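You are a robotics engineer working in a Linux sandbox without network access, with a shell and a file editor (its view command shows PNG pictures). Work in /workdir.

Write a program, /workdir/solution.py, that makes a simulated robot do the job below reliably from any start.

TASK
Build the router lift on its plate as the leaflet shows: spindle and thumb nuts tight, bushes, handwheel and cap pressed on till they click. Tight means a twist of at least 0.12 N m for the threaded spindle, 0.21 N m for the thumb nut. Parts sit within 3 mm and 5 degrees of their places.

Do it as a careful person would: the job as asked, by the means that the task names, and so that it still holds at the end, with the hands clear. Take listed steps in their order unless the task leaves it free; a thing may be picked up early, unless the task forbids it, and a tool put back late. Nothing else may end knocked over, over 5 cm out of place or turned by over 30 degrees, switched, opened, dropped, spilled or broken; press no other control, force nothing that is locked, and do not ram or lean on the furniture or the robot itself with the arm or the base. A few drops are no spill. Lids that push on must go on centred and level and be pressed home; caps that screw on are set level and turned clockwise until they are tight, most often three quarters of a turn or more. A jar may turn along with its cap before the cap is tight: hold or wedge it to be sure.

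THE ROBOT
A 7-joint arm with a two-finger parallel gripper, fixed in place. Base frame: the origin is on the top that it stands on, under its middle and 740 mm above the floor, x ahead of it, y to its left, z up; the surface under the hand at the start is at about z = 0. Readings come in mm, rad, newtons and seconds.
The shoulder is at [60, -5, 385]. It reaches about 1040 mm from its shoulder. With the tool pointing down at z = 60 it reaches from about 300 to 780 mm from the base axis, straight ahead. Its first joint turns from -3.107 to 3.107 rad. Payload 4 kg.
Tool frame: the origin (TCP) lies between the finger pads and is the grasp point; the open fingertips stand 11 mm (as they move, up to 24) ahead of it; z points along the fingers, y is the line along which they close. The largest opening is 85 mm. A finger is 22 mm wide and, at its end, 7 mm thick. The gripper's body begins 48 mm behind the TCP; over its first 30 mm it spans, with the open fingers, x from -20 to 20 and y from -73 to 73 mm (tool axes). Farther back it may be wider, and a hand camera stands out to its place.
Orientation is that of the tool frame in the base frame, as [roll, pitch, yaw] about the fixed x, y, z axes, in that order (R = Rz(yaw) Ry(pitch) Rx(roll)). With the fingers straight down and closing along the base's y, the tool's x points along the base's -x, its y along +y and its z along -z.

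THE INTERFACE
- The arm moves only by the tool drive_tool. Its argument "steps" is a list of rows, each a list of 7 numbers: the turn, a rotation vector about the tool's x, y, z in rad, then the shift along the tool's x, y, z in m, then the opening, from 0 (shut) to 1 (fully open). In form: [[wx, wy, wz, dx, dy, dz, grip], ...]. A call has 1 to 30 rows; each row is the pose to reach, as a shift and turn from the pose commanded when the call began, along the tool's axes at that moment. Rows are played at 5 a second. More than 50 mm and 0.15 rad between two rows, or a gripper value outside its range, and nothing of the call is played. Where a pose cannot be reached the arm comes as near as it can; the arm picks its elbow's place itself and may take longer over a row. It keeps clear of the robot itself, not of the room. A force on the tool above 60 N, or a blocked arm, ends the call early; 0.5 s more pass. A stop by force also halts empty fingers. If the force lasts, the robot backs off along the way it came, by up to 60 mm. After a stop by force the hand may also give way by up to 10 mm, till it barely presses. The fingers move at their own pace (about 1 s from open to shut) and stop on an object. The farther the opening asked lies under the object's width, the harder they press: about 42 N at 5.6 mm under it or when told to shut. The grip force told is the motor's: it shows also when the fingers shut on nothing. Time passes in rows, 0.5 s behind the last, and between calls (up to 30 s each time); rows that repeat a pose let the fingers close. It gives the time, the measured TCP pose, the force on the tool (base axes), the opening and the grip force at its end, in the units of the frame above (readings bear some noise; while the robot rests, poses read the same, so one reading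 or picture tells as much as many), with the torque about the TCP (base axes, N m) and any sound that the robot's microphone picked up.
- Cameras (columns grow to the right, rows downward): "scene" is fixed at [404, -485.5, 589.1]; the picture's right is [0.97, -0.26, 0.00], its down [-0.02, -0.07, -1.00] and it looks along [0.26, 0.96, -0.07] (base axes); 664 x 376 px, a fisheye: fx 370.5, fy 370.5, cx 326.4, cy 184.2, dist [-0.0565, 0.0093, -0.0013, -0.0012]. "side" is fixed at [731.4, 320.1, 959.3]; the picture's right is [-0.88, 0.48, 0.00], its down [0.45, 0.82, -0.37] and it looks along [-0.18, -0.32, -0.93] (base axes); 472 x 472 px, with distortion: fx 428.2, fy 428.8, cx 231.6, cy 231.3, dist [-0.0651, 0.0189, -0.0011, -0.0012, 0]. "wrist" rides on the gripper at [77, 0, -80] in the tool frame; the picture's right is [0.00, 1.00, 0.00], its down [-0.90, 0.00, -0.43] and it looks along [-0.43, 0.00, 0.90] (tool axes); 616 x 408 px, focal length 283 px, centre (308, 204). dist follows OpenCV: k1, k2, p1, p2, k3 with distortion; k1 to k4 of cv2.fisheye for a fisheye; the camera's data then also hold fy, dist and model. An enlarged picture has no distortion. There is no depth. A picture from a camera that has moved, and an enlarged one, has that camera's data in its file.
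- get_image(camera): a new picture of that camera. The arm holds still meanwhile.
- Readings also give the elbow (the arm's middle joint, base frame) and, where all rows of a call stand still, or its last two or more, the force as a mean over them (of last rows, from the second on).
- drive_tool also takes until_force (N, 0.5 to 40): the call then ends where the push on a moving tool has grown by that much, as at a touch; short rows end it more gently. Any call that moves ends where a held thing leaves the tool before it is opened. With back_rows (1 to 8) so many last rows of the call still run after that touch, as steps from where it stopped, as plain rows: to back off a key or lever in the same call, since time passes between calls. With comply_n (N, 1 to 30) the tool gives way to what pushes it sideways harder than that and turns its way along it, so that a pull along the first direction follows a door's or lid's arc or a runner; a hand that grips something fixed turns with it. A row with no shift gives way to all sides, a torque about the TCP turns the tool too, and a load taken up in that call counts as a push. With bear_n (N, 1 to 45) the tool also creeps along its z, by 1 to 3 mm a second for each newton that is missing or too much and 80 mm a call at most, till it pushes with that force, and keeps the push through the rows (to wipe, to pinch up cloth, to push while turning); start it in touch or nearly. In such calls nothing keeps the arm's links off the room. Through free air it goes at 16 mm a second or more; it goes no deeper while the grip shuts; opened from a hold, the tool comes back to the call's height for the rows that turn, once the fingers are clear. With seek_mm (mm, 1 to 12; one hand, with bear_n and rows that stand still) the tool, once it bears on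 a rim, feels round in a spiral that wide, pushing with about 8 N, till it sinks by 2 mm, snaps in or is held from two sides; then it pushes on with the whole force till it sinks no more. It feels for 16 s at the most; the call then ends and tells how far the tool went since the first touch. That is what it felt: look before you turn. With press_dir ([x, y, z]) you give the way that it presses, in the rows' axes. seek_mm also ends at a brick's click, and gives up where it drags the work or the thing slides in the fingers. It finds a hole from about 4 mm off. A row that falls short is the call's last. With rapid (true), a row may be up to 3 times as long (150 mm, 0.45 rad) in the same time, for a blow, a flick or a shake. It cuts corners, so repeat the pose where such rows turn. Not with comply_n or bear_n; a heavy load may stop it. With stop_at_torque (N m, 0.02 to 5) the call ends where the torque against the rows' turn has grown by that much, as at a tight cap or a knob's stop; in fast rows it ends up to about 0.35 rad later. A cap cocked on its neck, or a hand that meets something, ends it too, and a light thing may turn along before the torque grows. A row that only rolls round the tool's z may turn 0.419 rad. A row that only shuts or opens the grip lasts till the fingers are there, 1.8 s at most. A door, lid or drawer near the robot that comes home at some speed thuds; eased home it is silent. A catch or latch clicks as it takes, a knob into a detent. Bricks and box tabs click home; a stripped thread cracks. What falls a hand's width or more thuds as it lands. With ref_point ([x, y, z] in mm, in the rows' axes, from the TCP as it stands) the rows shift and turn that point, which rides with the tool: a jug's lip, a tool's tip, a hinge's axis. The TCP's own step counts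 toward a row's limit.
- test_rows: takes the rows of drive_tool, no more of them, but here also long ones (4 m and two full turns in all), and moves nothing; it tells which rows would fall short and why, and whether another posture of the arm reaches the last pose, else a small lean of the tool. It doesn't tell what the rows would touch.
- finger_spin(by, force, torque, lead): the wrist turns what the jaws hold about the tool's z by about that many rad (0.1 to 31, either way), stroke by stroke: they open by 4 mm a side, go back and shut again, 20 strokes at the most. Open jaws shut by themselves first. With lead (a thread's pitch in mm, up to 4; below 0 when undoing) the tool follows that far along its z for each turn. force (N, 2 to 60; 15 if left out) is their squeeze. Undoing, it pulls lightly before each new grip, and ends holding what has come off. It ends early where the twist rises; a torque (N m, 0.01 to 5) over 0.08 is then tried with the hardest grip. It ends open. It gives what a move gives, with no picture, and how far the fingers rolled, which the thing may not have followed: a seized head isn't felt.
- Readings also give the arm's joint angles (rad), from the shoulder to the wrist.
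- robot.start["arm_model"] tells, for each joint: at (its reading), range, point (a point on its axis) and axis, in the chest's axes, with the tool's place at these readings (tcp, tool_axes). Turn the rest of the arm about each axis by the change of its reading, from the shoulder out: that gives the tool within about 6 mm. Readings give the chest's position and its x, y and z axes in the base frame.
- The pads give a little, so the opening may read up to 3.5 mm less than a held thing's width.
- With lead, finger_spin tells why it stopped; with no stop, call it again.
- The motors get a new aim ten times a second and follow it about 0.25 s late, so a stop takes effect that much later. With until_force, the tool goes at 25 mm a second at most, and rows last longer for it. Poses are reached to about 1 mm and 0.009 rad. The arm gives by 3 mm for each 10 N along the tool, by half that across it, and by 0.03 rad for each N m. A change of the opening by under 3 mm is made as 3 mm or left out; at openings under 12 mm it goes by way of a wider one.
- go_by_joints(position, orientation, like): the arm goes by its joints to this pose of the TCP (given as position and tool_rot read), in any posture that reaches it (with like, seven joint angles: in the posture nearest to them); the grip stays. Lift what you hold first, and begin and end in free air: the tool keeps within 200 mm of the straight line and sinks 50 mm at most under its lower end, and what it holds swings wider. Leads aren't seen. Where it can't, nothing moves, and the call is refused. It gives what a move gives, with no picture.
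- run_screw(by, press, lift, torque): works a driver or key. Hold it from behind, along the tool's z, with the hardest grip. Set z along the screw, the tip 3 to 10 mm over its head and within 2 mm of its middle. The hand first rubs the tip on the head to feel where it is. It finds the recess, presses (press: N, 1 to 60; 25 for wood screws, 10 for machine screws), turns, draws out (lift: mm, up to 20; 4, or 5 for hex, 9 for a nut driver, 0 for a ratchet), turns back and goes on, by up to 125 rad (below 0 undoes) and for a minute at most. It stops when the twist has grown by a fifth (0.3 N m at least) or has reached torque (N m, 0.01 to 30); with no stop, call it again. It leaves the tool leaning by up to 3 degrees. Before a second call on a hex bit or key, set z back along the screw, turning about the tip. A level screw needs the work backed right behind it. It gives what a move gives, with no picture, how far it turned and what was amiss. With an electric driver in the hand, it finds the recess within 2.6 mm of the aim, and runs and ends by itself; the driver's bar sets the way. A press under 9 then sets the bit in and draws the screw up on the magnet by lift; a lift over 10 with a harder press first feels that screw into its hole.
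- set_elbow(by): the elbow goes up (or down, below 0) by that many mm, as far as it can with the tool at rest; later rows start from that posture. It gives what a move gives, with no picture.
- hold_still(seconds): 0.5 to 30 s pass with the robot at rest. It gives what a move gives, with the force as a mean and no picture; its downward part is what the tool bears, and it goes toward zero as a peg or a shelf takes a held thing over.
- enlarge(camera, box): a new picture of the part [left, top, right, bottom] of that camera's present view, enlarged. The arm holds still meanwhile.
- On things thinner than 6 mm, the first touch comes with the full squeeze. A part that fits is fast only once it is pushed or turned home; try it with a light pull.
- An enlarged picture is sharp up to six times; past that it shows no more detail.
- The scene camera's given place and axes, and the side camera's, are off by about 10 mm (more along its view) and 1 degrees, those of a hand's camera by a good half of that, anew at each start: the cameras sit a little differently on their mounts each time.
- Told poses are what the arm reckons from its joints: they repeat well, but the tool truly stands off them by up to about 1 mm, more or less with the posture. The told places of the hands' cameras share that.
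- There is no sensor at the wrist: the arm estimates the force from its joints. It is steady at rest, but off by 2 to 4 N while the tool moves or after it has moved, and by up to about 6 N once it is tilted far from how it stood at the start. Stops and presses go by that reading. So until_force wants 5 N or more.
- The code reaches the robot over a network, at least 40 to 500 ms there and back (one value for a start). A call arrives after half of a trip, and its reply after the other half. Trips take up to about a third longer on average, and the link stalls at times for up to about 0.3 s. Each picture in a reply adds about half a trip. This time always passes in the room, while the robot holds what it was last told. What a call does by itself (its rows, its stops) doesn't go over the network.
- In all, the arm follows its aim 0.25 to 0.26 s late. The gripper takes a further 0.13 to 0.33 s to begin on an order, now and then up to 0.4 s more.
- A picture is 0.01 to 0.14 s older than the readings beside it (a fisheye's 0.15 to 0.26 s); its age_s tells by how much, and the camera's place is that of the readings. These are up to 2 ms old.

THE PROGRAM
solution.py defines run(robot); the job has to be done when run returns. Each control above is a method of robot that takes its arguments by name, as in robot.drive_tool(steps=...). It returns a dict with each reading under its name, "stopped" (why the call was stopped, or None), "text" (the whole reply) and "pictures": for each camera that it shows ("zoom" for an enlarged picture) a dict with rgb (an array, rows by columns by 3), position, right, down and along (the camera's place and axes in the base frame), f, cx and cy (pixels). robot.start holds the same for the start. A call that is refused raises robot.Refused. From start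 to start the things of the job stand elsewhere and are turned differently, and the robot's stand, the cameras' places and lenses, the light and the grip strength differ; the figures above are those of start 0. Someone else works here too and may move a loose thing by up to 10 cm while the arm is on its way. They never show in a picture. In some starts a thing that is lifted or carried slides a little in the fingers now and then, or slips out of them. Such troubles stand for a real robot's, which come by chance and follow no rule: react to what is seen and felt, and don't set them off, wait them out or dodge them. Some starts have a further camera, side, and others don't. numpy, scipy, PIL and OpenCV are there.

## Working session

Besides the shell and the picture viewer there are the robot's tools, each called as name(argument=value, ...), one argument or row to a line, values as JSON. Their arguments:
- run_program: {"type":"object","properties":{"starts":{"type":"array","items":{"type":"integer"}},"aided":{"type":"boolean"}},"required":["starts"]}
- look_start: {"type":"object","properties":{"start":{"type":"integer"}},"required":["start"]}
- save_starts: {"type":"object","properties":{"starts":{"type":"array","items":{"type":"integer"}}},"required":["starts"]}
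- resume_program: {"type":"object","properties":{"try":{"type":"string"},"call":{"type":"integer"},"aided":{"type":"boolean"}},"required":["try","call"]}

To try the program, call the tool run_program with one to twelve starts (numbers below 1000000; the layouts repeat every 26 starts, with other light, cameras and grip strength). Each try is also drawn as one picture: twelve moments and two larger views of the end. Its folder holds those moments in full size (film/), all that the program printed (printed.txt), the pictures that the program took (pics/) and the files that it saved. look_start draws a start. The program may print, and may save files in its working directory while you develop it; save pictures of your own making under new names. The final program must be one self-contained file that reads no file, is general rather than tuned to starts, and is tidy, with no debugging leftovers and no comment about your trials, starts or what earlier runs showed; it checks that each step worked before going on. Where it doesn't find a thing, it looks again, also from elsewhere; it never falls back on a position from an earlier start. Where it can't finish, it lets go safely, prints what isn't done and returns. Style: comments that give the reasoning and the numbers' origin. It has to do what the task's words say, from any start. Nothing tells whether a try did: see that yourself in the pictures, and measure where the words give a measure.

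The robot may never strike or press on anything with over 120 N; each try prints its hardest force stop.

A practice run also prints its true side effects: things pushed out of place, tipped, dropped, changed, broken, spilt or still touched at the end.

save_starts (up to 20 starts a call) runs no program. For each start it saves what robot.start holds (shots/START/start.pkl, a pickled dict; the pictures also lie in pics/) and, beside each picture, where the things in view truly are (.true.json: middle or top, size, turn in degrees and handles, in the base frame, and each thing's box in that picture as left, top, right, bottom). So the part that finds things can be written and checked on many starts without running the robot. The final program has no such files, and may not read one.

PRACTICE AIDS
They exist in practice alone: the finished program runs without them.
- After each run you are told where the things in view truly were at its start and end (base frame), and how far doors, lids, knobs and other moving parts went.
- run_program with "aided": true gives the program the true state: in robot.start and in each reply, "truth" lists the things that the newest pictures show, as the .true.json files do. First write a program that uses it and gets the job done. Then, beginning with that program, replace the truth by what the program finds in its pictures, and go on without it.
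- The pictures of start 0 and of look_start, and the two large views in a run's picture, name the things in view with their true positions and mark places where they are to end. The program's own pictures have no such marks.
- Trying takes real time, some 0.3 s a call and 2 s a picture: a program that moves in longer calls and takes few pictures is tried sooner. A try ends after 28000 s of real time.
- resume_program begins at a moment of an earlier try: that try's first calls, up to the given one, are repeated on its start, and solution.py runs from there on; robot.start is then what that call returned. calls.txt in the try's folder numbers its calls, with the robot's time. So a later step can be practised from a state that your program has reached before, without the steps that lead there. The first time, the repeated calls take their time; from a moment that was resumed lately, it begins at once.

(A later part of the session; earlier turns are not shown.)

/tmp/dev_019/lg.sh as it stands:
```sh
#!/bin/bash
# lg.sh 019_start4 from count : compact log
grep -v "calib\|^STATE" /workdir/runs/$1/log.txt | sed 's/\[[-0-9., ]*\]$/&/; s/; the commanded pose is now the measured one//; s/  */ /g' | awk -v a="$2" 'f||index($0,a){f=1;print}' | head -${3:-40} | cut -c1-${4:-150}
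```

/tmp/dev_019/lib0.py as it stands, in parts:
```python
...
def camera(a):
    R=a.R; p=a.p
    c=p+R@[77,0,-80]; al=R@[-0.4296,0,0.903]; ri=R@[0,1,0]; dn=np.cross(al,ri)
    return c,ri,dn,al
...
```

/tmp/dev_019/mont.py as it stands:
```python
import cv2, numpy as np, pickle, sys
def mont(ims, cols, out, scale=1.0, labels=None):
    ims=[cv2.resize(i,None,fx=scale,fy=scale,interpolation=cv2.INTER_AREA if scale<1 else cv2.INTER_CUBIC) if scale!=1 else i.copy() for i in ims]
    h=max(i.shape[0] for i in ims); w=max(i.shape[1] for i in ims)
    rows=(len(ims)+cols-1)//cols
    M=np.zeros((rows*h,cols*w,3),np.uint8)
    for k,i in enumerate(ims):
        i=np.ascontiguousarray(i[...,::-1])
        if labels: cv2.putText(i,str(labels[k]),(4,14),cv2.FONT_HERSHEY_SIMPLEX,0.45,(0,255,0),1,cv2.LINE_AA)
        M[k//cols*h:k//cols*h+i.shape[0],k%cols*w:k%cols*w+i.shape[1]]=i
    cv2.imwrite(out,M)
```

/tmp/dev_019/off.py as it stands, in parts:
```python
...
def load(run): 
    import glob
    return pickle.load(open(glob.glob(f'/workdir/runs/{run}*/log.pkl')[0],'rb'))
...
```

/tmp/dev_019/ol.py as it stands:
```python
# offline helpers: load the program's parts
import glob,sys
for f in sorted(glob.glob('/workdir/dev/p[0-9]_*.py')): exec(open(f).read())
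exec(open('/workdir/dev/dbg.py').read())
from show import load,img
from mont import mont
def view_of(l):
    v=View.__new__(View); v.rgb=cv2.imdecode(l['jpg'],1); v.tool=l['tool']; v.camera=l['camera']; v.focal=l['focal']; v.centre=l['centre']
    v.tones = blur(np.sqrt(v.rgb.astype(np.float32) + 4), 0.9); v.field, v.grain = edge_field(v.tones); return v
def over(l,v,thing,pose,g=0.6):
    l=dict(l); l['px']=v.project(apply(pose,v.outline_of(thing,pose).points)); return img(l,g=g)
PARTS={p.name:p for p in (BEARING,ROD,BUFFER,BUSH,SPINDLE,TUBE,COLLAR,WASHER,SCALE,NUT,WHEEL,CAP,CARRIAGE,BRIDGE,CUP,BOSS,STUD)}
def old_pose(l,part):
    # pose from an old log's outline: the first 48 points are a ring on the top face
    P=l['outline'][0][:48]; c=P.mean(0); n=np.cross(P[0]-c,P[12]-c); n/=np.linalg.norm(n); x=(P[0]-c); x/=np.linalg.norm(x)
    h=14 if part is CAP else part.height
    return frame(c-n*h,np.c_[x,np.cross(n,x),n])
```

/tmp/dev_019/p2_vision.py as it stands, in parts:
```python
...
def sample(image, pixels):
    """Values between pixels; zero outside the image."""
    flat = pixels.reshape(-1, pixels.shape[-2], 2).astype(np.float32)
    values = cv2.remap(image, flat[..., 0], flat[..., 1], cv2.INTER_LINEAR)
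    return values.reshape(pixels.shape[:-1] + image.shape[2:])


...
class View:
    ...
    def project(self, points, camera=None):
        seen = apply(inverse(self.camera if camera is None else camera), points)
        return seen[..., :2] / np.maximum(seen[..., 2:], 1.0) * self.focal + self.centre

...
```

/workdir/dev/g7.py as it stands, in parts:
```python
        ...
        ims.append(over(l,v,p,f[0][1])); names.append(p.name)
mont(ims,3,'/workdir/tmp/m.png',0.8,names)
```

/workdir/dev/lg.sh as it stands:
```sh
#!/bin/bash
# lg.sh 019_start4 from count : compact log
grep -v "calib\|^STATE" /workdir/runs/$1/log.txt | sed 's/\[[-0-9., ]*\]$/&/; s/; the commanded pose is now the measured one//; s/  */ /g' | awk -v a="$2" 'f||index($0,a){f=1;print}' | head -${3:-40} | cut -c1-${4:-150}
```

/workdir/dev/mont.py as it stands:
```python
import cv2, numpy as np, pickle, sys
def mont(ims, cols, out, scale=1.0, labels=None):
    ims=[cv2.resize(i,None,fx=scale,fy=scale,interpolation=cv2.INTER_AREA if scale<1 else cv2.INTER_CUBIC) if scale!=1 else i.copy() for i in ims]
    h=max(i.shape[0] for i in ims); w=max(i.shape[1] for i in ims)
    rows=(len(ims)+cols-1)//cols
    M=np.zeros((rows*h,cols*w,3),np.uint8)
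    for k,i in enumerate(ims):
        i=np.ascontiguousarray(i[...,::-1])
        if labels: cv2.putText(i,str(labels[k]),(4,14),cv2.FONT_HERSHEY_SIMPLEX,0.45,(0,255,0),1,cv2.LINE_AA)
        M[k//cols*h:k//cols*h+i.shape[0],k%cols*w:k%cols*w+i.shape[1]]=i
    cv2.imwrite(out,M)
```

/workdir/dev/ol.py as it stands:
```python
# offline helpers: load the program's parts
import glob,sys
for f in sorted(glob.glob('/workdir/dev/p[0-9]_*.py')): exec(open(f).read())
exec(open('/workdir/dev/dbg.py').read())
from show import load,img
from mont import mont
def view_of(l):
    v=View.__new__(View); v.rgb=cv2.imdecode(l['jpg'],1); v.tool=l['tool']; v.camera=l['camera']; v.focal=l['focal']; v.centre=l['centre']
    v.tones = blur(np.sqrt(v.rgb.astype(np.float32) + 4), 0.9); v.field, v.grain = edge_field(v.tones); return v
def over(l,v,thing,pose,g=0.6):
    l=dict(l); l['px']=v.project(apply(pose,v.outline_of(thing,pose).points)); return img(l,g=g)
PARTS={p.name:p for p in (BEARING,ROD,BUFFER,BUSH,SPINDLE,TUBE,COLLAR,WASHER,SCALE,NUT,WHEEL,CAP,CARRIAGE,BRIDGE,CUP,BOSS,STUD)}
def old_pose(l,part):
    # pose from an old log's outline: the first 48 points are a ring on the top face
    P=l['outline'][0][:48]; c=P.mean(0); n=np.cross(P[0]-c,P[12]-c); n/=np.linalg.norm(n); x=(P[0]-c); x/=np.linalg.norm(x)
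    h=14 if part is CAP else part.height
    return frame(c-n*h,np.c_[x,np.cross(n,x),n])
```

run_program(
  starts=[0,1,2,3,4,5,6,8,9,10],
  aided=true,
)

```text
start 0: the program crashed; ended at 48 s after 24 calls; force stops 0; side effects: none; picture: runs/020_start0/film.png
truly, at the start (base frame, mm): lift carriage middle [657.0, -241.0, 31.0], turned 135.0 degrees; lift bridge middle [576.0, 53.0, 33.0], turned 135.0 degrees; thrust bearing middle [675.0, -102.0, 26.0], turned 135.0 degrees; brass collar middle [718.0, -60.0, 29.0], turned 135.0 degrees; scale ring middle [456.0, 202.0, 24.0], turned 135.0 degrees; guide rod middle [304.0, 57.0, 79.0], turned 135.0 degrees; rubber buffer middle [725.0, -152.0, 24.0], turned 135.0 degrees; pillar tube middle [354.0, 106.0, 74.0], turned 135.0 degrees; pillar washer middle [399.0, 152.0, 33.0], turned 135.0 degrees; guide rod middle [262.0, 99.0, 79.0], turned 135.0 degrees; rubber buffer middle [774.0, -201.0, 24.0], turned 135.0 degrees; pillar tube middle [311.0, 149.0, 74.0], turned 135.0 degrees; pillar washer middle [357.0, 195.0, 33.0], turned 135.0 degrees; threaded spindle middle [219.0, 142.0, 92.0], turned 135.0 degrees; handwheel middle [403.0, 255.0, 37.0], turned 135.0 degrees; hub cap middle [350.0, 308.0, 28.0], turned 135.0 degrees
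truly, at the end (base frame, mm): lift carriage middle [657.0, -241.0, 31.0], turned 135.0 degrees; lift bridge middle [576.0, 53.0, 33.0], turned 135.0 degrees; thrust bearing middle [675.0, -102.0, 26.0], turned 135.0 degrees; brass collar middle [718.0, -60.0, 29.0], turned 135.0 degrees; scale ring middle [456.0, 202.0, 24.0], turned 135.0 degrees; guide rod middle [304.0, 57.0, 79.0], turned 135.0 degrees; rubber buffer middle [725.0, -152.0, 24.0], turned 135.0 degrees; pillar tube middle [354.0, 106.0, 74.0], turned 135.0 degrees; pillar washer middle [399.0, 152.0, 33.0], turned 135.0 degrees; guide rod middle [262.0, 99.0, 79.0], turned 135.0 degrees; rubber buffer middle [774.0, -201.0, 24.0], turned 135.0 degrees; pillar tube middle [311.0, 149.0, 74.0], turned 135.0 degrees; pillar washer middle [357.0, 195.0, 33.0], turned 135.0 degrees; threaded spindle middle [219.0, 142.0, 92.0], turned 135.0 degrees; handwheel middle [403.0, 255.0, 37.0], turned 135.0 degrees; hub cap middle [350.0, 308.0, 28.0], turned 135.0 degrees
Traceback (most recent call last):
  File "solution.py", line 1402, in run
    before=b.survey(); note('survey',before)
  File "solution.py", line 886, in survey
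    self.travel(within_reach(self.lookout(x)), FULL_OPENING)
    ~~~~~~~~~~~^^^^^^^^^^^^^^^^^^^^^^^^^^^^^^^^^^^^^^^^^^^^^
  File "solution.py", line 864, in travel
    if arm.aim[2, 3] < self.skyline + 30:
                       ^^^^^^^^^^^^
AttributeError: 'Builder' object has no attribute 'skyline'

start 1: the program crashed; ended at 39 s after 22 calls; force stops 0; side effects: none; picture: runs/020_start1/film.png
truly, at the start (base frame, mm): lift carriage middle [728.0, -170.0, 31.0], turned 135.0 degrees; lift bridge middle [647.0, 124.0, 33.0], turned 135.0 degrees; thrust bearing middle [746.0, -32.0, 26.0], turned 135.0 degrees; brass collar middle [788.0, 11.0, 29.0], turned 135.0 degrees; scale ring middle [527.0, 272.0, 24.0], turned 135.0 degrees; guide rod middle [375.0, 127.0, 79.0], turned 135.0 degrees; rubber buffer middle [795.0, -81.0, 24.0], turned 135.0 degrees; pillar tube middle [424.0, 177.0, 74.0], turned 135.0 degrees; pillar washer middle [470.0, 223.0, 33.0], turned 135.0 degrees; guide rod middle [332.0, 170.0, 79.0], turned 135.0 degrees; rubber buffer middle [845.0, -131.0, 24.0], turned 135.0 degrees; pillar tube middle [382.0, 219.0, 74.0], turned 135.0 degrees; pillar washer middle [428.0, 265.0, 33.0], turned 135.0 degrees; threaded spindle middle [290.0, 212.0, 92.0], turned 135.0 degrees; handwheel middle [474.0, 325.0, 37.0], turned 135.0 degrees; hub cap middle [421.0, 378.0, 28.0], turned 135.0 degrees
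truly, at the end (base frame, mm): lift carriage middle [728.0, -170.0, 31.0], turned 135.0 degrees; lift bridge middle [647.0, 124.0, 33.0], turned 135.0 degrees; thrust bearing middle [746.0, -32.0, 26.0], turned 135.0 degrees; brass collar middle [788.0, 11.0, 29.0], turned 135.0 degrees; scale ring middle [527.0, 272.0, 24.0], turned 135.0 degrees; guide rod middle [375.0, 127.0, 79.0], turned 135.0 degrees; rubber buffer middle [795.0, -81.0, 24.0], turned 135.0 degrees; pillar tube middle [424.0, 177.0, 74.0], turned 135.0 degrees; pillar washer middle [470.0, 223.0, 33.0], turned 135.0 degrees; guide rod middle [332.0, 170.0, 79.0], turned 135.0 degrees; rubber buffer middle [845.0, -131.0, 24.0], turned 135.0 degrees; pillar tube middle [382.0, 219.0, 74.0], turned 135.0 degrees; pillar washer middle [428.0, 265.0, 33.0], turned 135.0 degrees; threaded spindle middle [290.0, 212.0, 92.0], turned 135.0 degrees; handwheel middle [474.0, 325.0, 37.0], turned 135.0 degrees; hub cap middle [421.0, 378.0, 28.0], turned 135.0 degrees
Traceback (most recent call last):
  File "solution.py", line 1402, in run
    before=b.survey(); note('survey',before)
  File "solution.py", line 886, in survey
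    self.travel(within_reach(self.lookout(x)), FULL_OPENING)
    ~~~~~~~~~~~^^^^^^^^^^^^^^^^^^^^^^^^^^^^^^^^^^^^^^^^^^^^^
  File "solution.py", line 864, in travel
    if arm.aim[2, 3] < self.skyline + 30:
                       ^^^^^^^^^^^^
AttributeError: 'Builder' object has no attribute 'skyline'

start 2: the program crashed; ended at 40 s after 22 calls; force stops 0; side effects: none; picture: runs/020_start2/film.png
truly, at the start (base frame, mm): lift carriage middle [693.0, -134.0, 31.0], turned 135.0 degrees; lift bridge middle [612.0, 159.0, 33.0], turned 135.0 degrees; thrust bearing middle [711.0, 4.0, 26.0], turned 135.0 degrees; brass collar middle [753.0, 46.0, 29.0], turned 135.0 degrees; scale ring middle [491.0, 308.0, 24.0], turned 135.0 degrees; guide rod middle [339.0, 163.0, 79.0], turned 135.0 degrees; rubber buffer middle [760.0, -46.0, 24.0], turned 135.0 degrees; pillar tube middle [389.0, 212.0, 74.0], turned 135.0 degrees; pillar washer middle [435.0, 258.0, 33.0], turned 135.0 degrees; guide rod middle [297.0, 205.0, 79.0], turned 135.0 degrees; rubber buffer middle [810.0, -95.0, 24.0], turned 135.0 degrees; pillar tube middle [346.0, 255.0, 74.0], turned 135.0 degrees; pillar washer middle [392.0, 301.0, 33.0], turned 135.0 degrees; threaded spindle middle [254.0, 248.0, 92.0], turned 135.0 degrees; handwheel middle [438.0, 361.0, 37.0], turned 135.0 degrees; hub cap middle [385.0, 414.0, 28.0], turned 135.0 degrees
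truly, at the end (base frame, mm): lift carriage middle [693.0, -134.0, 31.0], turned 135.0 degrees; lift bridge middle [612.0, 159.0, 33.0], turned 135.0 degrees; thrust bearing middle [711.0, 4.0, 26.0], turned 135.0 degrees; brass collar middle [753.0, 46.0, 29.0], turned 135.0 degrees; scale ring middle [491.0, 308.0, 24.0], turned 135.0 degrees; guide rod middle [339.0, 163.0, 79.0], turned 135.0 degrees; rubber buffer middle [760.0, -46.0, 24.0], turned 135.0 degrees; pillar tube middle [389.0, 212.0, 74.0], turned 135.0 degrees; pillar washer middle [435.0, 258.0, 33.0], turned 135.0 degrees; guide rod middle [297.0, 205.0, 79.0], turned 135.0 degrees; rubber buffer middle [810.0, -95.0, 24.0], turned 135.0 degrees; pillar tube middle [346.0, 255.0, 74.0], turned 135.0 degrees; pillar washer middle [392.0, 301.0, 33.0], turned 135.0 degrees; threaded spindle middle [254.0, 248.0, 92.0], turned 135.0 degrees; handwheel middle [438.0, 361.0, 37.0], turned 135.0 degrees; hub cap middle [385.0, 414.0, 28.0], turned 135.0 degrees
Traceback (most recent call last):
  File "solution.py", line 1402, in run
    before=b.survey(); note('survey',before)
  File "solution.py", line 886, in survey
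    self.travel(within_reach(self.lookout(x)), FULL_OPENING)
    ~~~~~~~~~~~^^^^^^^^^^^^^^^^^^^^^^^^^^^^^^^^^^^^^^^^^^^^^
  File "solution.py", line 864, in travel
    if arm.aim[2, 3] < self.skyline + 30:
                       ^^^^^^^^^^^^
AttributeError: 'Builder' object has no attribute 'skyline'

start 3: the program ran to its end; ended at 874 s after 536 calls; force stops 0; side effects: none; picture: runs/020_start3/film.png
truly, at the start (base frame, mm): lift carriage middle [693.0, -276.0, 31.0], turned 135.0 degrees; lift bridge middle [612.0, 18.0, 33.0], turned 135.0 degrees; thrust bearing middle [711.0, -138.0, 26.0], turned 135.0 degrees; brass collar middle [753.0, -95.0, 29.0], turned 135.0 degrees; scale ring middle [491.0, 166.0, 24.0], turned 135.0 degrees; guide rod middle [339.0, 21.0, 79.0], turned 135.0 degrees; rubber buffer middle [760.0, -187.0, 24.0], turned 135.0 degrees; pillar tube middle [389.0, 71.0, 74.0], turned 135.0 degrees; pillar washer middle [435.0, 117.0, 33.0], turned 135.0 degrees; guide rod middle [297.0, 64.0, 79.0], turned 135.0 degrees; rubber buffer middle [810.0, -237.0, 24.0], turned 135.0 degrees; pillar tube middle [346.0, 113.0, 74.0], turned 135.0 degrees; pillar washer middle [392.0, 159.0, 33.0], turned 135.0 degrees; threaded spindle middle [255.0, 106.0, 92.0], turned 135.0 degrees; handwheel middle [438.0, 219.0, 37.0], turned 135.0 degrees; hub cap middle [385.0, 272.0, 28.0], turned 135.0 degrees
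truly, at the end (base frame, mm): lift carriage middle [689.0, -279.0, 31.0], turned 135.0 degrees; lift bridge middle [611.0, 19.0, 33.0], turned 135.0 degrees; thrust bearing middle [506.0, -89.0, 44.0], turned -171.0 degrees; brass collar middle [665.0, -92.0, 29.0], turned -180.0 degrees; scale ring middle [492.0, 167.0, 24.0], turned 130.0 degrees; guide rod middle [548.0, -131.0, 89.0], turned 130.0 degrees; rubber buffer middle [750.0, -178.0, 28.0], turned 137.0 degrees; pillar tube middle [464.0, -31.0, 104.0], turned 107.0 degrees; pillar washer middle [434.0, 117.0, 33.0], turned 129.0 degrees; guide rod middle [463.0, -46.0, 89.0], turned -151.0 degrees; rubber buffer middle [731.0, -204.0, 30.0], turned 153.0 degrees; pillar tube middle [366.0, 79.0, 74.0], turned 130.0 degrees; pillar washer middle [392.0, 159.0, 33.0], turned 134.0 degrees; threaded spindle middle [399.0, -45.0, 31.0], turned -160.0 degrees; handwheel middle [439.0, 219.0, 37.0], turned 131.0 degrees; hub cap middle [386.0, 273.0, 28.0], turned 143.0 degrees
DONE

start 4: the program ran to its end; ended at 6021 s after 1769 calls; force stops 0; side effects: none; picture: runs/020_start4/film.png
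truly, at the start (base frame, mm): lift carriage middle [728.0, -170.0, 31.0], turned 135.0 degrees; lift bridge middle [647.0, 124.0, 33.0], turned 135.0 degrees; thrust bearing middle [746.0, -32.0, 26.0], turned 135.0 degrees; brass collar middle [788.0, 11.0, 29.0], turned 135.0 degrees; scale ring middle [527.0, 272.0, 24.0], turned 135.0 degrees; guide rod middle [375.0, 127.0, 79.0], turned 135.0 degrees; rubber buffer middle [795.0, -81.0, 24.0], turned 135.0 degrees; pillar tube middle [424.0, 177.0, 74.0], turned 135.0 degrees; pillar washer middle [470.0, 223.0, 33.0], turned 135.0 degrees; guide rod middle [332.0, 170.0, 79.0], turned 135.0 degrees; rubber buffer middle [845.0, -131.0, 24.0], turned 135.0 degrees; pillar tube middle [382.0, 219.0, 74.0], turned 135.0 degrees; pillar washer middle [428.0, 265.0, 33.0], turned 135.0 degrees; threaded spindle middle [290.0, 212.0, 92.0], turned 135.0 degrees; handwheel middle [474.0, 325.0, 37.0], turned 135.0 degrees; hub cap middle [421.0, 378.0, 28.0], turned 135.0 degrees
truly, at the end (base frame, mm): lift carriage middle [728.0, -170.0, 31.0], turned 135.0 degrees; lift bridge middle [647.0, 124.0, 33.0], turned 135.0 degrees; thrust bearing middle [541.0, 18.0, 44.0], turned -177.0 degrees; brass collar middle [788.0, 11.0, 29.0], turned 135.0 degrees; scale ring middle [527.0, 272.0, 24.0], turned 135.0 degrees; guide rod middle [583.0, -25.0, 89.0], turned 113.0 degrees; rubber buffer middle [795.0, -81.0, 24.0], turned 135.0 degrees; pillar tube middle [424.0, 177.0, 74.0], turned 135.0 degrees; pillar washer middle [470.0, 223.0, 33.0], turned 135.0 degrees; guide rod middle [333.0, 170.0, 79.0], turned 133.0 degrees; rubber buffer middle [845.0, -131.0, 24.0], turned 135.0 degrees; pillar tube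 middle [382.0, 219.0, 74.0], turned 135.0 degrees; pillar washer middle [428.0, 265.0, 33.0], turned 135.0 degrees; threaded spindle middle [290.0, 212.0, 92.0], turned 135.0 degrees; handwheel middle [474.0, 325.0, 37.0], turned 135.0 degrees; hub cap middle [421.0, 378.0, 28.0], turned 135.0 degrees
FAILED the fingers shut on nothing

start 5: the program ran to its end; ended at 900 s after 504 calls; force stops 0; side effects: none; picture: runs/020_start5/film.png
truly, at the start (base frame, mm): lift carriage middle [728.0, -241.0, 31.0], turned 135.0 degrees; lift bridge middle [647.0, 53.0, 33.0], turned 135.0 degrees; thrust bearing middle [746.0, -103.0, 26.0], turned 135.0 degrees; brass collar middle [788.0, -60.0, 29.0], turned 135.0 degrees; scale ring middle [527.0, 202.0, 24.0], turned 135.0 degrees; guide rod middle [375.0, 57.0, 79.0], turned 135.0 degrees; rubber buffer middle [795.0, -152.0, 24.0], turned 135.0 degrees; pillar tube middle [424.0, 106.0, 74.0], turned 135.0 degrees; pillar washer middle [470.0, 152.0, 33.0], turned 135.0 degrees; guide rod middle [332.0, 99.0, 79.0], turned 135.0 degrees; rubber buffer middle [845.0, -202.0, 24.0], turned 135.0 degrees; pillar tube middle [382.0, 148.0, 74.0], turned 135.0 degrees; pillar washer middle [428.0, 194.0, 33.0], turned 135.0 degrees; threaded spindle middle [290.0, 141.0, 92.0], turned 135.0 degrees; handwheel middle [474.0, 255.0, 37.0], turned 135.0 degrees; hub cap middle [421.0, 308.0, 28.0], turned 135.0 degrees
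truly, at the end (base frame, mm): lift carriage middle [566.0, -29.0, 69.0], turned 135.0 degrees; lift bridge middle [647.0, 52.0, 33.0], turned 137.0 degrees; thrust bearing middle [541.0, -53.0, 44.0], turned -171.0 degrees; brass collar middle [604.0, -24.0, 39.0], turned -141.0 degrees; scale ring middle [514.0, -47.0, 84.0], turned 172.0 degrees; guide rod middle [583.0, -95.0, 89.0], turned 125.0 degrees; rubber buffer middle [583.0, -96.0, 54.0], turned 149.0 degrees; pillar tube middle [424.0, 106.0, 74.0], turned 75.0 degrees; pillar washer middle [587.0, -12.0, 21.0], turned -152.0 degrees; guide rod middle [499.0, -11.0, 89.0], turned -154.0 degrees; rubber buffer middle [499.0, -11.0, 54.0], turned -120.0 degrees; pillar tube middle [395.0, 37.0, 51.0], turned -105.0 degrees; pillar washer middle [445.0, 108.0, 21.0], turned 163.0 degrees; threaded spindle middle [473.0, -191.0, 6.0], turned -129.0 degrees; handwheel middle [473.0, 254.0, 37.0], turned 125.0 degrees; hub cap middle [424.0, -64.0, 8.0], turned -84.0 degrees
DONE

start 6: the program ran to its end; ended at 1066 s after 512 calls; force stops 0; side effects: none; picture: runs/020_start6/film.png
truly, at the start (base frame, mm): lift carriage middle [728.0, -170.0, 31.0], turned 135.0 degrees; lift bridge middle [647.0, 124.0, 33.0], turned 135.0 degrees; thrust bearing middle [746.0, -32.0, 26.0], turned 135.0 degrees; brass collar middle [788.0, 11.0, 29.0], turned 135.0 degrees; scale ring middle [527.0, 272.0, 24.0], turned 135.0 degrees; guide rod middle [375.0, 127.0, 79.0], turned 135.0 degrees; rubber buffer middle [795.0, -81.0, 24.0], turned 135.0 degrees; pillar tube middle [424.0, 177.0, 74.0], turned 135.0 degrees; pillar washer middle [470.0, 223.0, 33.0], turned 135.0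 degrees; guide rod middle [332.0, 170.0, 79.0], turned 135.0 degrees; rubber buffer middle [845.0, -131.0, 24.0], turned 135.0 degrees; pillar tube middle [382.0, 219.0, 74.0], turned 135.0 degrees; pillar washer middle [428.0, 265.0, 33.0], turned 135.0 degrees; threaded spindle middle [290.0, 212.0, 92.0], turned 135.0 degrees; handwheel middle [474.0, 325.0, 37.0], turned 135.0 degrees; hub cap middle [421.0, 378.0, 28.0], turned 135.0 degrees
truly, at the end (base frame, mm): lift carriage middle [565.0, 42.0, 69.0], turned 134.0 degrees; lift bridge middle [650.0, 123.0, 33.0], turned 117.0 degrees; thrust bearing middle [541.0, 18.0, 44.0], turned -178.0 degrees; brass collar middle [774.0, 9.0, 29.0], turned 133.0 degrees; scale ring middle [527.0, 272.0, 24.0], turned 137.0 degrees; guide rod middle [582.0, -25.0, 89.0], turned 109.0 degrees; rubber buffer middle [583.0, -25.0, 54.0], turned 141.0 degrees; pillar tube middle [406.0, 145.0, 32.0], turned -116.0 degrees; pillar washer middle [470.0, 223.0, 33.0], turned 135.0 degrees; guide rod middle [499.0, 61.0, 89.0], turned -167.0 degrees; rubber buffer middle [498.0, 60.0, 54.0], turned -126.0 degrees; pillar tube middle [447.0, 231.0, 28.0], turned 145.0 degrees; pillar washer middle [406.0, 322.0, 21.0], turned -100.0 degrees; threaded spindle middle [541.0, 18.0, 112.0], turned 144.0 degrees; handwheel middle [474.0, 325.0, 37.0], turned 137.0 degrees; hub cap middle [333.0, 459.0, 13.0], turned -135.0 degrees
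DONE

start 8: the program ran to its end; ended at 1221 s after 489 calls; force stops 0; side effects: none; picture: runs/020_start8/film.png
truly, at the start (base frame, mm): lift carriage middle [728.0, -240.0, 31.0], turned 135.0 degrees; lift bridge middle [647.0, 53.0, 33.0], turned 135.0 degrees; thrust bearing middle [746.0, -102.0, 26.0], turned 135.0 degrees; brass collar middle [788.0, -60.0, 29.0], turned 135.0 degrees; scale ring middle [527.0, 202.0, 24.0], turned 135.0 degrees; guide rod middle [375.0, 57.0, 79.0], turned 135.0 degrees; rubber buffer middle [796.0, -152.0, 24.0], turned 135.0 degrees; pillar tube middle [424.0, 106.0, 74.0], turned 135.0 degrees; pillar washer middle [470.0, 152.0, 33.0], turned 135.0 degrees; guide rod middle [332.0, 99.0, 79.0], turned 135.0 degrees; rubber buffer middle [845.0, -201.0, 24.0], turned 135.0 degrees; pillar tube middle [382.0, 149.0, 74.0], turned 135.0 degrees; pillar washer middle [428.0, 195.0, 33.0], turned 135.0 degrees; threaded spindle middle [290.0, 142.0, 92.0], turned 135.0 degrees; handwheel middle [474.0, 255.0, 37.0], turned 135.0 degrees; hub cap middle [421.0, 308.0, 28.0], turned 135.0 degrees
truly, at the end (base frame, mm): lift carriage middle [565.0, -29.0, 69.0], turned 135.0 degrees; lift bridge middle [541.0, -54.0, 143.0], turned 135.0 degrees; thrust bearing middle [540.0, -54.0, 44.0], turned -172.0 degrees; brass collar middle [606.0, -22.0, 39.0], turned -180.0 degrees; scale ring middle [527.0, 202.0, 24.0], turned 135.0 degrees; guide rod middle [583.0, -96.0, 89.0], turned 130.0 degrees; rubber buffer middle [583.0, -96.0, 54.0], turned 146.0 degrees; pillar tube middle [615.0, -128.0, 84.0], turned 117.0 degrees; pillar washer middle [447.0, 163.0, 21.0], turned -5.0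 degrees; guide rod middle [498.0, -11.0, 89.0], turned -157.0 degrees; rubber buffer middle [498.0, -11.0, 54.0], turned -114.0 degrees; pillar tube middle [467.0, 20.0, 84.0], turned -156.0 degrees; pillar washer middle [380.0, 191.0, 21.0], turned -5.0 degrees; threaded spindle middle [540.0, -54.0, 112.0], turned 154.0 degrees; handwheel middle [481.0, 242.0, 39.0], turned 139.0 degrees; hub cap middle [410.0, 177.0, 28.0], turned 4.0 degrees
DONE

start 9: the program ran to its end; ended at 1090 s after 511 calls; force stops 0; side effects: none; picture: runs/020_start9/film.png
truly, at the start (base frame, mm): lift carriage middle [728.0, -170.0, 31.0], turned 135.0 degrees; lift bridge middle [647.0, 124.0, 33.0], turned 135.0 degrees; thrust bearing middle [746.0, -32.0, 26.0], turned 135.0 degrees; brass collar middle [788.0, 11.0, 29.0], turned 135.0 degrees; scale ring middle [527.0, 272.0, 24.0], turned 135.0 degrees; guide rod middle [375.0, 127.0, 79.0], turned 135.0 degrees; rubber buffer middle [796.0, -81.0, 24.0], turned 135.0 degrees; pillar tube middle [424.0, 177.0, 74.0], turned 135.0 degrees; pillar washer middle [470.0, 223.0, 33.0], turned 135.0 degrees; guide rod middle [332.0, 170.0, 79.0], turned 135.0 degrees; rubber buffer middle [845.0, -130.0, 24.0], turned 135.0 degrees; pillar tube middle [382.0, 219.0, 74.0], turned 135.0 degrees; pillar washer middle [428.0, 265.0, 33.0], turned 135.0 degrees; threaded spindle middle [290.0, 212.0, 92.0], turned 135.0 degrees; handwheel middle [474.0, 325.0, 37.0], turned 135.0 degrees; hub cap middle [421.0, 378.0, 28.0], turned 135.0 degrees
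truly, at the end (base frame, mm): lift carriage middle [565.0, 42.0, 69.0], turned 134.0 degrees; lift bridge middle [542.0, 18.0, 143.0], turned 135.0 degrees; thrust bearing middle [541.0, 18.0, 44.0], turned -178.0 degrees; brass collar middle [789.0, 11.0, 29.0], turned 134.0 degrees; scale ring middle [526.0, 273.0, 24.0], turned 138.0 degrees; guide rod middle [583.0, -25.0, 89.0], turned 112.0 degrees; rubber buffer middle [584.0, -24.0, 54.0], turned 139.0 degrees; pillar tube middle [616.0, -56.0, 84.0], turned 110.0 degrees; pillar washer middle [598.0, -56.0, 149.0], turned 108.0 degrees; guide rod middle [499.0, 61.0, 89.0], turned -168.0 degrees; rubber buffer middle [499.0, 61.0, 54.0], turned -124.0 degrees; pillar tube middle [467.0, 93.0, 84.0], turned -169.0 degrees; pillar washer middle [428.0, 265.0, 33.0], turned 143.0 degrees; threaded spindle middle [541.0, 18.0, 112.0], turned 144.0 degrees; handwheel middle [509.0, 46.0, 165.0], turned 144.0 degrees; hub cap middle [420.0, 381.0, 28.0], turned 134.0 degrees
DONE

start 10: the program ran to its end; ended at 1258 s after 559 calls; force stops 0; side effects: none; picture: runs/020_start10/film.png
truly, at the start (base frame, mm): lift carriage middle [728.0, -241.0, 31.0], turned 135.0 degrees; lift bridge middle [647.0, 53.0, 33.0], turned 135.0 degrees; thrust bearing middle [746.0, -103.0, 26.0], turned 135.0 degrees; brass collar middle [788.0, -60.0, 29.0], turned 135.0 degrees; scale ring middle [527.0, 202.0, 24.0], turned 135.0 degrees; guide rod middle [375.0, 57.0, 79.0], turned 135.0 degrees; rubber buffer middle [795.0, -152.0, 24.0], turned 135.0 degrees; pillar tube middle [424.0, 106.0, 74.0], turned 135.0 degrees; pillar washer middle [470.0, 152.0, 33.0], turned 135.0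 degrees; guide rod middle [332.0, 99.0, 79.0], turned 135.0 degrees; rubber buffer middle [845.0, -202.0, 24.0], turned 135.0 degrees; pillar tube middle [382.0, 148.0, 74.0], turned 135.0 degrees; pillar washer middle [428.0, 194.0, 33.0], turned 135.0 degrees; threaded spindle middle [290.0, 141.0, 92.0], turned 135.0 degrees; handwheel middle [474.0, 255.0, 37.0], turned 135.0 degrees; hub cap middle [421.0, 308.0, 28.0], turned 135.0 degrees
truly, at the end (base frame, mm): lift carriage middle [564.0, -28.0, 69.0], turned 135.0 degrees; lift bridge middle [540.0, -52.0, 143.0], turned 135.0 degrees; thrust bearing middle [540.0, -53.0, 44.0], turned -172.0 degrees; brass collar middle [540.0, -53.0, 147.0], turned -164.0 degrees; scale ring middle [540.0, -53.0, 160.0], turned -130.0 degrees; guide rod middle [582.0, -95.0, 89.0], turned 125.0 degrees; rubber buffer middle [583.0, -95.0, 54.0], turned 149.0 degrees; pillar tube middle [614.0, -127.0, 84.0], turned 117.0 degrees; pillar washer middle [614.0, -127.0, 149.0], turned 112.0 degrees; guide rod middle [497.0, -10.0, 89.0], turned -157.0 degrees; rubber buffer middle [497.0, -10.0, 54.0], turned -113.0 degrees; pillar tube middle [466.0, 21.0, 84.0], turned -157.0 degrees; pillar washer middle [466.0, 21.0, 149.0], turned -158.0 degrees; threaded spindle middle [540.0, -53.0, 112.0], turned 154.0 degrees; handwheel middle [456.0, 263.0, 39.0], turned 119.0 degrees; hub cap middle [472.0, 130.0, 28.0], turned 142.0 degrees
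DONE
```

```bash
cd /workdir/dev; ./lg.sh 020_start4 "STEP 0" 48 170; grep -c patch ../runs/020_start4/log.txt; grep "left the tool" ../runs/020_start*/log.txt | grep -v TROUBLE | cut -c1-120
```

```text
STEP 0 thrust bearing call 22
[10] c24 sight thrust bearing 0.852 [-0.394 0.464 0.142]
[11] c26 sight thrust bearing 0.94 [-0.006 0.056 0.758]
[12] c29 gripped 25.1 36.9 0.0 6.45
[13] c32 held thrust bearing [0.984 0.888 0.888] [-0.028 -0.13 0.388] [-0.001 -0.004 0. ] 25.1
[14] c33 sight cup 0.911 [ 0.277 -0.055 0.148]
[15] c35 entry False 18.255 [0.298 0.124] [-0.9 1.5 3.9]
[16] c36 down False 18.155 [-1.8 1.5 6.1]
[17] c40 seated thrust bearing 0.877 [-0.443 -0.41 0.547]
STEP 1 guide rod call 40
[18] c42 sight guide rod 1.0 [ 0.413 -0.769 0.006]
[19] c44 sight guide rod 0.862 [ 0.009 -0.021 -0.085]
[20] c47 gripped 12.1 37.1 0.0 22.0
[21] c50 held guide rod [0.843 0.757 0.757] [-0.036 -0.223 -0.338] [-0.003 0.001 0. ] 12.1
[22] c51 sight boss 0.826 [0.163 0.223 0.152]
[23] c53 entry False 23.064 [0.018 0.711] [ 0.4 2.1 -1.6]
[24] c54 down False 10.464 [-0.7 2.2 1.3]
[25] c58 seated guide rod 0.792 [0.198 0.074 0.776]
STEP 2 guide rod call 58
[26] c60 sight guide rod 1.0 [ 0.346 -0.915 0.012]
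[27] c64 sight guide rod 0.886 [ 0.072 -0.028 0.06 ]
[28] c67 gripped 11.5 36.6 0.0 22.0
 <68 drive_tool> stopped in row 5: the held thing left the tool [0.129, 0.529, -0.565, 2.224, 0.564, 0.527, -0.569]
TROUBLE the arm stopped: stopped in row 5: the held thing left the tool
[29] c74 patch [0.95 0.93 0.88]
[30] c78 above 0.462
[31] c82 beside [0.643] [200.504 37.904 92.122] 0.031
[32] c86 above 0.118
[33] c90 above 0.176
[34] c94 patch [1.02 1.01 0.99]
[35] c98 patch [1.06 0.99 0.97]
[36] c102 patch [0.87 0.8 0.8 ]
[37] c104 patch [1.01 0.93 0.9 ]
[38] c106 patch [0.81 0.68 0.68]
[39] c110 patch [0.76 0.73 0.72]
[40] c114 patch [0.93 0.9 0.82]
[41] c118 patch [0.71 0.66 0.57]
[42] c120 above 0.469
[43] c124 beside [0.273] [ 66.363 39.568 108.445] 0.651
[44] c128 above 0.336
[45] c130 above 0.584
[46] c134 beside [0.412] [260.847 73.445 -21.638] 1.548
[47] c138 above 0.335
[48] c140 patch [0.61 0.6 0.56]
[49] c142 patch [0.98 0.87 0.86]
[50] c144 patch [1.22 1.22 1.15]
[51] c146 patch [1.34 1.3 1.2 ]
[52] c148 patch [1.09 1.07 0.99]
348
../runs/020_start10/log.txt:   <182 drive_tool> stopped in row 2: the held thing left the tool; the commanded pose is no
../runs/020_start10/log.txt:   <308 drive_tool> stopped in row 5: the held thing left the tool; the commanded pose is no
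../runs/020_start3/log.txt:   <33 drive_tool> stopped in row 5: the held thing left the tool; the commanded pose is now 
../runs/020_start4/log.txt:   <68 drive_tool> stopped in row 5: the held thing left the tool; the commanded pose is now 
```

```bash
cd /workdir/dev; grep -B4 -A7 "<182\|<308" ../runs/020_start10/log.txt | sed 's/  */ /g' | cut -c1-150; grep -B1 -A8 "<33 " ../runs/020_start3/log.txt | sed 's/  */ /g' | cut -c1-150; for s in 3 5 6 8 9 10; do echo == $s; grep "^DROP\|^truth\|^dropped\|TROUBLE\|not in" ../runs/020_start$s/log.txt | python3 -c "
import sys,re
for l in sys.stdin:
    l=l.strip()
    if l.startswith('DROP'): print(); print(l.split(' call')[0][5:],end=' ')
    elif l.startswith('truth'):
        t=eval(l[6:]); print([(x['centre'],x['tilt']) for x in t][:1],end='')
    else: print(l[:40],end=' ')
"; done
```

```text
[71] c176 entry False 121.342 [ 0.288 -0.146] [ 0.5 -0.5 -0.2]
[72] c177 down False 41.824 [-1. -1. 3.7]
 <181 drive_tool> heard: snap [-0.476, 0.888, -0.702, 1.862, 0.855, 0.726, 0.85]
[73] c181 press 0.243 [-0.2 0.6 2.2] True
 <182 drive_tool> stopped in row 2: the held thing left the tool; the commanded pose is now the measured one [-0.48, 0.876, -0.71, 1.862, 0.845, 0.738
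TROUBLE the arm stopped: stopped in row 2: the held thing left the tool; the commanded pose is now the measured one
[74] c187 patch [1.23 0.96 0.8 ]
[75] c191 above 0.764
[76] c193 beside [1.406 1.006] [59.436 -0.139 54.125] 0.007
[77] c197 seated bush 0.705 [-0.526 0.003 0.055]
STEP 8 threaded spindle call 197
[78] c201 sight threaded spindle 0.969 [ 0.178 -0.212 0.005]
--
STEP 12 brass collar call 298
[118] c302 sight brass collar 0.994 [0.046 0.177 0.006]
[119] c304 sight brass collar 0.981 [0.013 0.007 0.26 ]
[120] c307 gripped 24.1 43.4 0.1 6.488
 <308 drive_tool> stopped in row 5: the held thing left the tool; the commanded pose is now the measured one [-0.15, 1.312, -0.258, 0.604, 0.269, 1.15
TROUBLE the arm stopped: stopped in row 5: the held thing left the tool; the commanded pose is now the measured one
[121] c313 patch [1.7 0.65 0.64]
[122] c315 above 0.923
[123] c317 beside [1.498 0.959] [-180.773 -169.29 9.013] 0.014
[124] c321 sight brass collar 0.981 [-0.306 0.009 0.268]
[125] c324 gripped 23.4 43.9 0.1 6.488
[126] c327 held brass collar [0.964 0.87 0.87 ] [0.137 0.025 0.052] [ 0.002 -0.006 0. ] 23.4
[12] c31 gripped 26.0 44.2 0.0 6.45
 <33 drive_tool> stopped in row 5: the held thing left the tool; the commanded pose is now the measured one [-0.321, 1.08, -0.332, 0.819, 0.305, 1.281
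TROUBLE the arm stopped: stopped in row 5: the held thing left the tool; the commanded pose is now the measured one
[13] c38 patch [1.17 1.13 1.11]
[14] c40 above 0.831
[15] c42 beside [1.409] [-179.339 -111.014 6.313] 0.01
[16] c46 sight thrust bearing 0.964 [ 0.382 -0.186 -0.013]
[17] c49 gripped 25.6 43.6 0.0 6.45
[18] c52 held thrust bearing [1.031 0.931 0.931] [ 0.119 0.006 -0.291] [-0.005 -0.004 -0. ] 25.6
[19] c53 sight cup 0.91 [-0.01 0.097 0.052]
== 3
TROUBLE the arm stopped: stopped in row  
6 bush dropped at [-247. -179.  180.] 0.74 []
12 brass collar dropped at [-101.  -88.  220.] 0.96 [([665.0, -92.0, 29.0], 0)]
3 rubber buffer dropped at [-192.  -74.  186.] 0.31 [([748.0, -174.0, 27.0], 11)]
19 hub cap dropped at [ 341. -169.  230.] 0.25 [([386.0, 273.0, 28.0], 0)]
11 bridge dropped at [   0. -150.   66.] 0.06 [([611.0, 19.0, 33.0], 0)]
13 pillar washer dropped at [195. -96.  66.] 0.2 [([434.0, 117.0, 33.0], 0)]
15 scale ring dropped at [ 190. -171.   57.] 0.21 [([492.0, 167.0, 24.0], 0)]
18 handwheel dropped at [ 266. -170.   74.] 0.07 [([439.0, 219.0, 37.0], 0)]
7 bush dropped at [-137.  -80.  206.] 0.62 []
10 pillar tube dropped at [201. -17. 271.] 0.26 [([366.0, 79.0, 74.0], 0)]
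4 rubber buffer dropped at [-203.  -68.  186.] 0.46 [([731.0, -204.0, 30.0], 19)]
16 thumb nut dropped at [325. -95.  60.] 0.24 []
17 thumb nut dropped at [149.   4. 188.] 0.28 []
8 threaded spindle dropped at [157.  28. 264.] 0.85 [([399.0, -45.0, 31.0], 84)]
9 pillar tube dropped at [ 26.  -5. 270.] 0.98 [([464.0, -31.0, 104.0], 0)]
14 pillar washer dropped at [255. -96.  67.] 0.18 [([392.0, 159.0, 33.0], 0)]
5 carriage dropped at [-241.   34.  195.] 0.98 [([689.0, -279.0, 31.0], 0)]== 5

7 bush dropped at [-92. -54. 204.] 0.73 []
11 bridge dropped at [  -2. -149.   66.] 0.2 [([647.0, 52.0, 33.0], 0)]
8 threaded spindle dropped at [  0.  18. 238.] 0.51 [([473.0, -191.0, 6.0], 90)]
14 pillar washer dropped at [159. -34. 185.] 0.49 [([445.0, 108.0, 21.0], 0)]
19 hub cap dropped at [  0.  25. 230.] 0.6 [([424.0, -64.0, 8.0], 180)]
10 pillar tube dropped at [ 94.  12. 270.] 0.74 [([395.0, 37.0, 51.0], 76)]
17 thumb nut dropped at [326. -32. 188.] 0.61 []
15 scale ring dropped at [  1.  29. 211.] 0.38 [([514.0, -47.0, 84.0], 0)]
6 bush dropped at [-146.  -79.  204.] 0.35 []
18 handwheel dropped at [ 242. -155.  227.] 0.72 [([473.0, 254.0, 37.0], 0)]
13 pillar washer dropped at [-45.  -6. 187.] 0.38 [([587.0, -12.0, 21.0], 0)]
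16 thumb nut dropped at [169. -55. 188.] 0.64 []
9 pillar tube dropped at [195. -32. 246.] 0.35 [([424.0, 106.0, 74.0], 0)]
12 brass collar dropped at [-44. -25. 222.] 0.61 [([604.0, -24.0, 39.0], 180)]== 6

12 brass collar dropped at [-167. -157.  220.] 0.33 [([774.0, 9.0, 29.0], 0)]
15 scale ring dropped at [ 188. -171.   57.] 0.19 [([527.0, 272.0, 24.0], 0)]
11 bridge dropped at [   1. -112.  206.] 0.64 [([650.0, 123.0, 33.0], 0)]
17 thumb nut dropped at [325. -30. 179.] 0.98 []
18 handwheel dropped at [ 264. -171.   73.] 0.15 [([474.0, 325.0, 37.0], 0)]
9 pillar tube dropped at [ 98. -16. 290.] 0.71 [([406.0, 145.0, 32.0], 95)]
10 pillar tube dropped at [188. -13. 290.] 0.52 [([447.0, 230.0, 28.0], 90)]
14 pillar washer dropped at [254. -95. 179.] 0.69 [([406.0, 322.0, 21.0], 180)]
19 hub cap dropped at [ 339. -170.  175.] 0.26 [([333.0, 459.0, 13.0], 90)]
13 pillar washer TROUBLE the fingers met something [([470.0, 223.0, 33.0], 0)]
16 thumb nut dropped at [ 92. -33. 208.] 0.42 []== 8

17 thumb nut dropped at [326. -30.  60.] 0.08 []
14 pillar washer dropped at [228. -78. 205.] 0.44 [([380.0, 191.0, 21.0], 0)]
12 brass collar dropped at [-29. -11. 223.] 0.62 [([606.0, -22.0, 39.0], 180)]
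16 thumb nut dropped at [ 92. -34. 209.] 0.55 []
19 hub cap dropped at [192. -84. 229.] 0.41 [([410.0, 177.0, 28.0], 180)]
13 pillar washer TROUBLE it is no longer where it was see [([447.0, 163.0, 21.0], 180)]
15 scale ring dropped at [ 190. -171.  185.] 1.0 [([527.0, 202.0, 24.0], 0)]
18 handwheel dropped at [ 263. -171.   74.] 0.19 [([481.0, 242.0, 39.0], 52)]== 9

18 handwheel dropped at [ -1.  37. 226.] 0.54 [([509.0, 46.0, 165.0], 0)]
13 pillar washer dropped at [-94.  12. 183.] 0.98 [([598.0, -56.0, 149.0], 0)]
16 thumb nut dropped at [169. -54. 208.] 0.52 []
15 scale ring dropped at [ 189. -170.   57.] 0.21 [([526.0, 273.0, 24.0], 0)]
17 thumb nut dropped at [129.   8. 208.] 0.96 []
14 pillar washer dropped at [254. -97.  66.] 0.13 [([428.0, 265.0, 33.0], 0)]
12 brass collar dropped at [-174. -164.  148.] 0.55 [([789.0, 11.0, 29.0], 0)]
19 hub cap dropped at [ 340. -169.  202.] 0.66 [([420.0, 381.0, 28.0], 0)]== 10
TROUBLE the arm stopped: stopped in row  TROUBLE the arm stopped: stopped in row  TROUBLE it finds no way in 
19 hub cap dropped at [149. -60. 230.] 0.71 [([472.0, 130.0, 28.0], 0)]
17 thumb nut dropped at [325. -31. 179.] 0.5 []
18 handwheel dropped at [ 243. -154.  226.] 0.88 [([456.0, 263.0, 39.0], 50)]
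16 thumb nut dropped at [325. -96.  60.] 0.07 []
```

```bash
cd /workdir/dev; grep -B14 -A3 "no way in" ../runs/020_start10/log.txt | sed 's/  */ /g' | cut -c1-130; cat > c5.py <<'E'
exec(open('ol.py').read())
L=load('020s5'); S=[l for l in L if l['tag'] in('survey','after')]
a,b=view_of(S[3]),view_of(S[4])
def changes(view, before, z):
    h,w=view.rgb.shape[:2]
    px=np.dstack(np.meshgrid(np.arange(w),np.arange(h))).astype(float)
    rays=np.dstack([(px-view.centre)/view.focal,np.ones((h,w))])@view.camera[:3,:3].T
    eye=view.camera[:3,3]; pts=eye+rays*((z-eye[2])/rays[...,2:])
    old=sample(before.tones,before.project(pts))
    return old
old=changes(b,a,20)
d=b.tones-old
print(a.grain,b.grain,np.linalg.norm((a.camera-b.camera)[:3,3]))
im=np.vstack([b.rgb,np.clip(128+60*d,0,255).astype(np.uint8)])
cv2.imwrite('/workdir/tmp/m.png',im[...,::-1])
E
python3 c5.py
```

```text
 <398 drive_tool> the tool went since the first touch: [1.0, 0.7, -0.1] [-0.461, 0.768, -0.586, 1.649, 0.524, 0.899, 0.457]
[154] c398 seek 137.599 137.499 [1.322 0.836] [-4.2 2.8 11.7]
[155] c400 held scale ring [0.865 0.831 0.831] [ 0.014 -0.028 -0.028] [-0.003 -0.001 -0. ] 38.5
[156] c401 sight threaded spindle 0.633 [-0.1 1.368 0.043]
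[157] c403 entry False 158.076 [0.04 0.409] [ 0.5 -2.3 0.9]
[158] c404 down False 137.475 [0.4 1.3 8.8]
 <405 drive_tool> the tool went since the first touch: [0.3, 2.9, -0.1] [-0.442, 0.752, -0.552, 1.665, 0.497, 0.873, 0.466]
[159] c405 seek 137.475 137.475 [0.997 2.905] [-0.2 -4.4 9.1]
[160] c407 held scale ring [0.835 0.835 0.835] [-0.086 0.017 0.092] [-0.001 -0.001 -0. ] 38.5
[161] c408 sight threaded spindle 0.714 [ 0.589 -0.191 0.033]
[162] c410 entry False 158.51 [0.129 0.489] [ 0.8 -0.5 1.1]
[163] c411 down False 137.409 [-1.2 0.3 7.4]
 <412 drive_tool> the tool went since the first touch: [-0.7, 1.3, 0.1] [-0.421, 0.738, -0.517, 1.676, 0.48, 0.857, 0.478]
[164] c412 seek 137.409 137.512 [0.32 1.652] [ 3.6 -6.5 8.5]
TROUBLE it finds no way in
[165] c420 patch [1.78 0.71 0.61]
[166] c422 above 0.596
[167] c424 beside [1.403] [ 194.871 -169.793 10.305] 0.293
0.067910522561982 0.06846238617353012 1.4138945769522024
```

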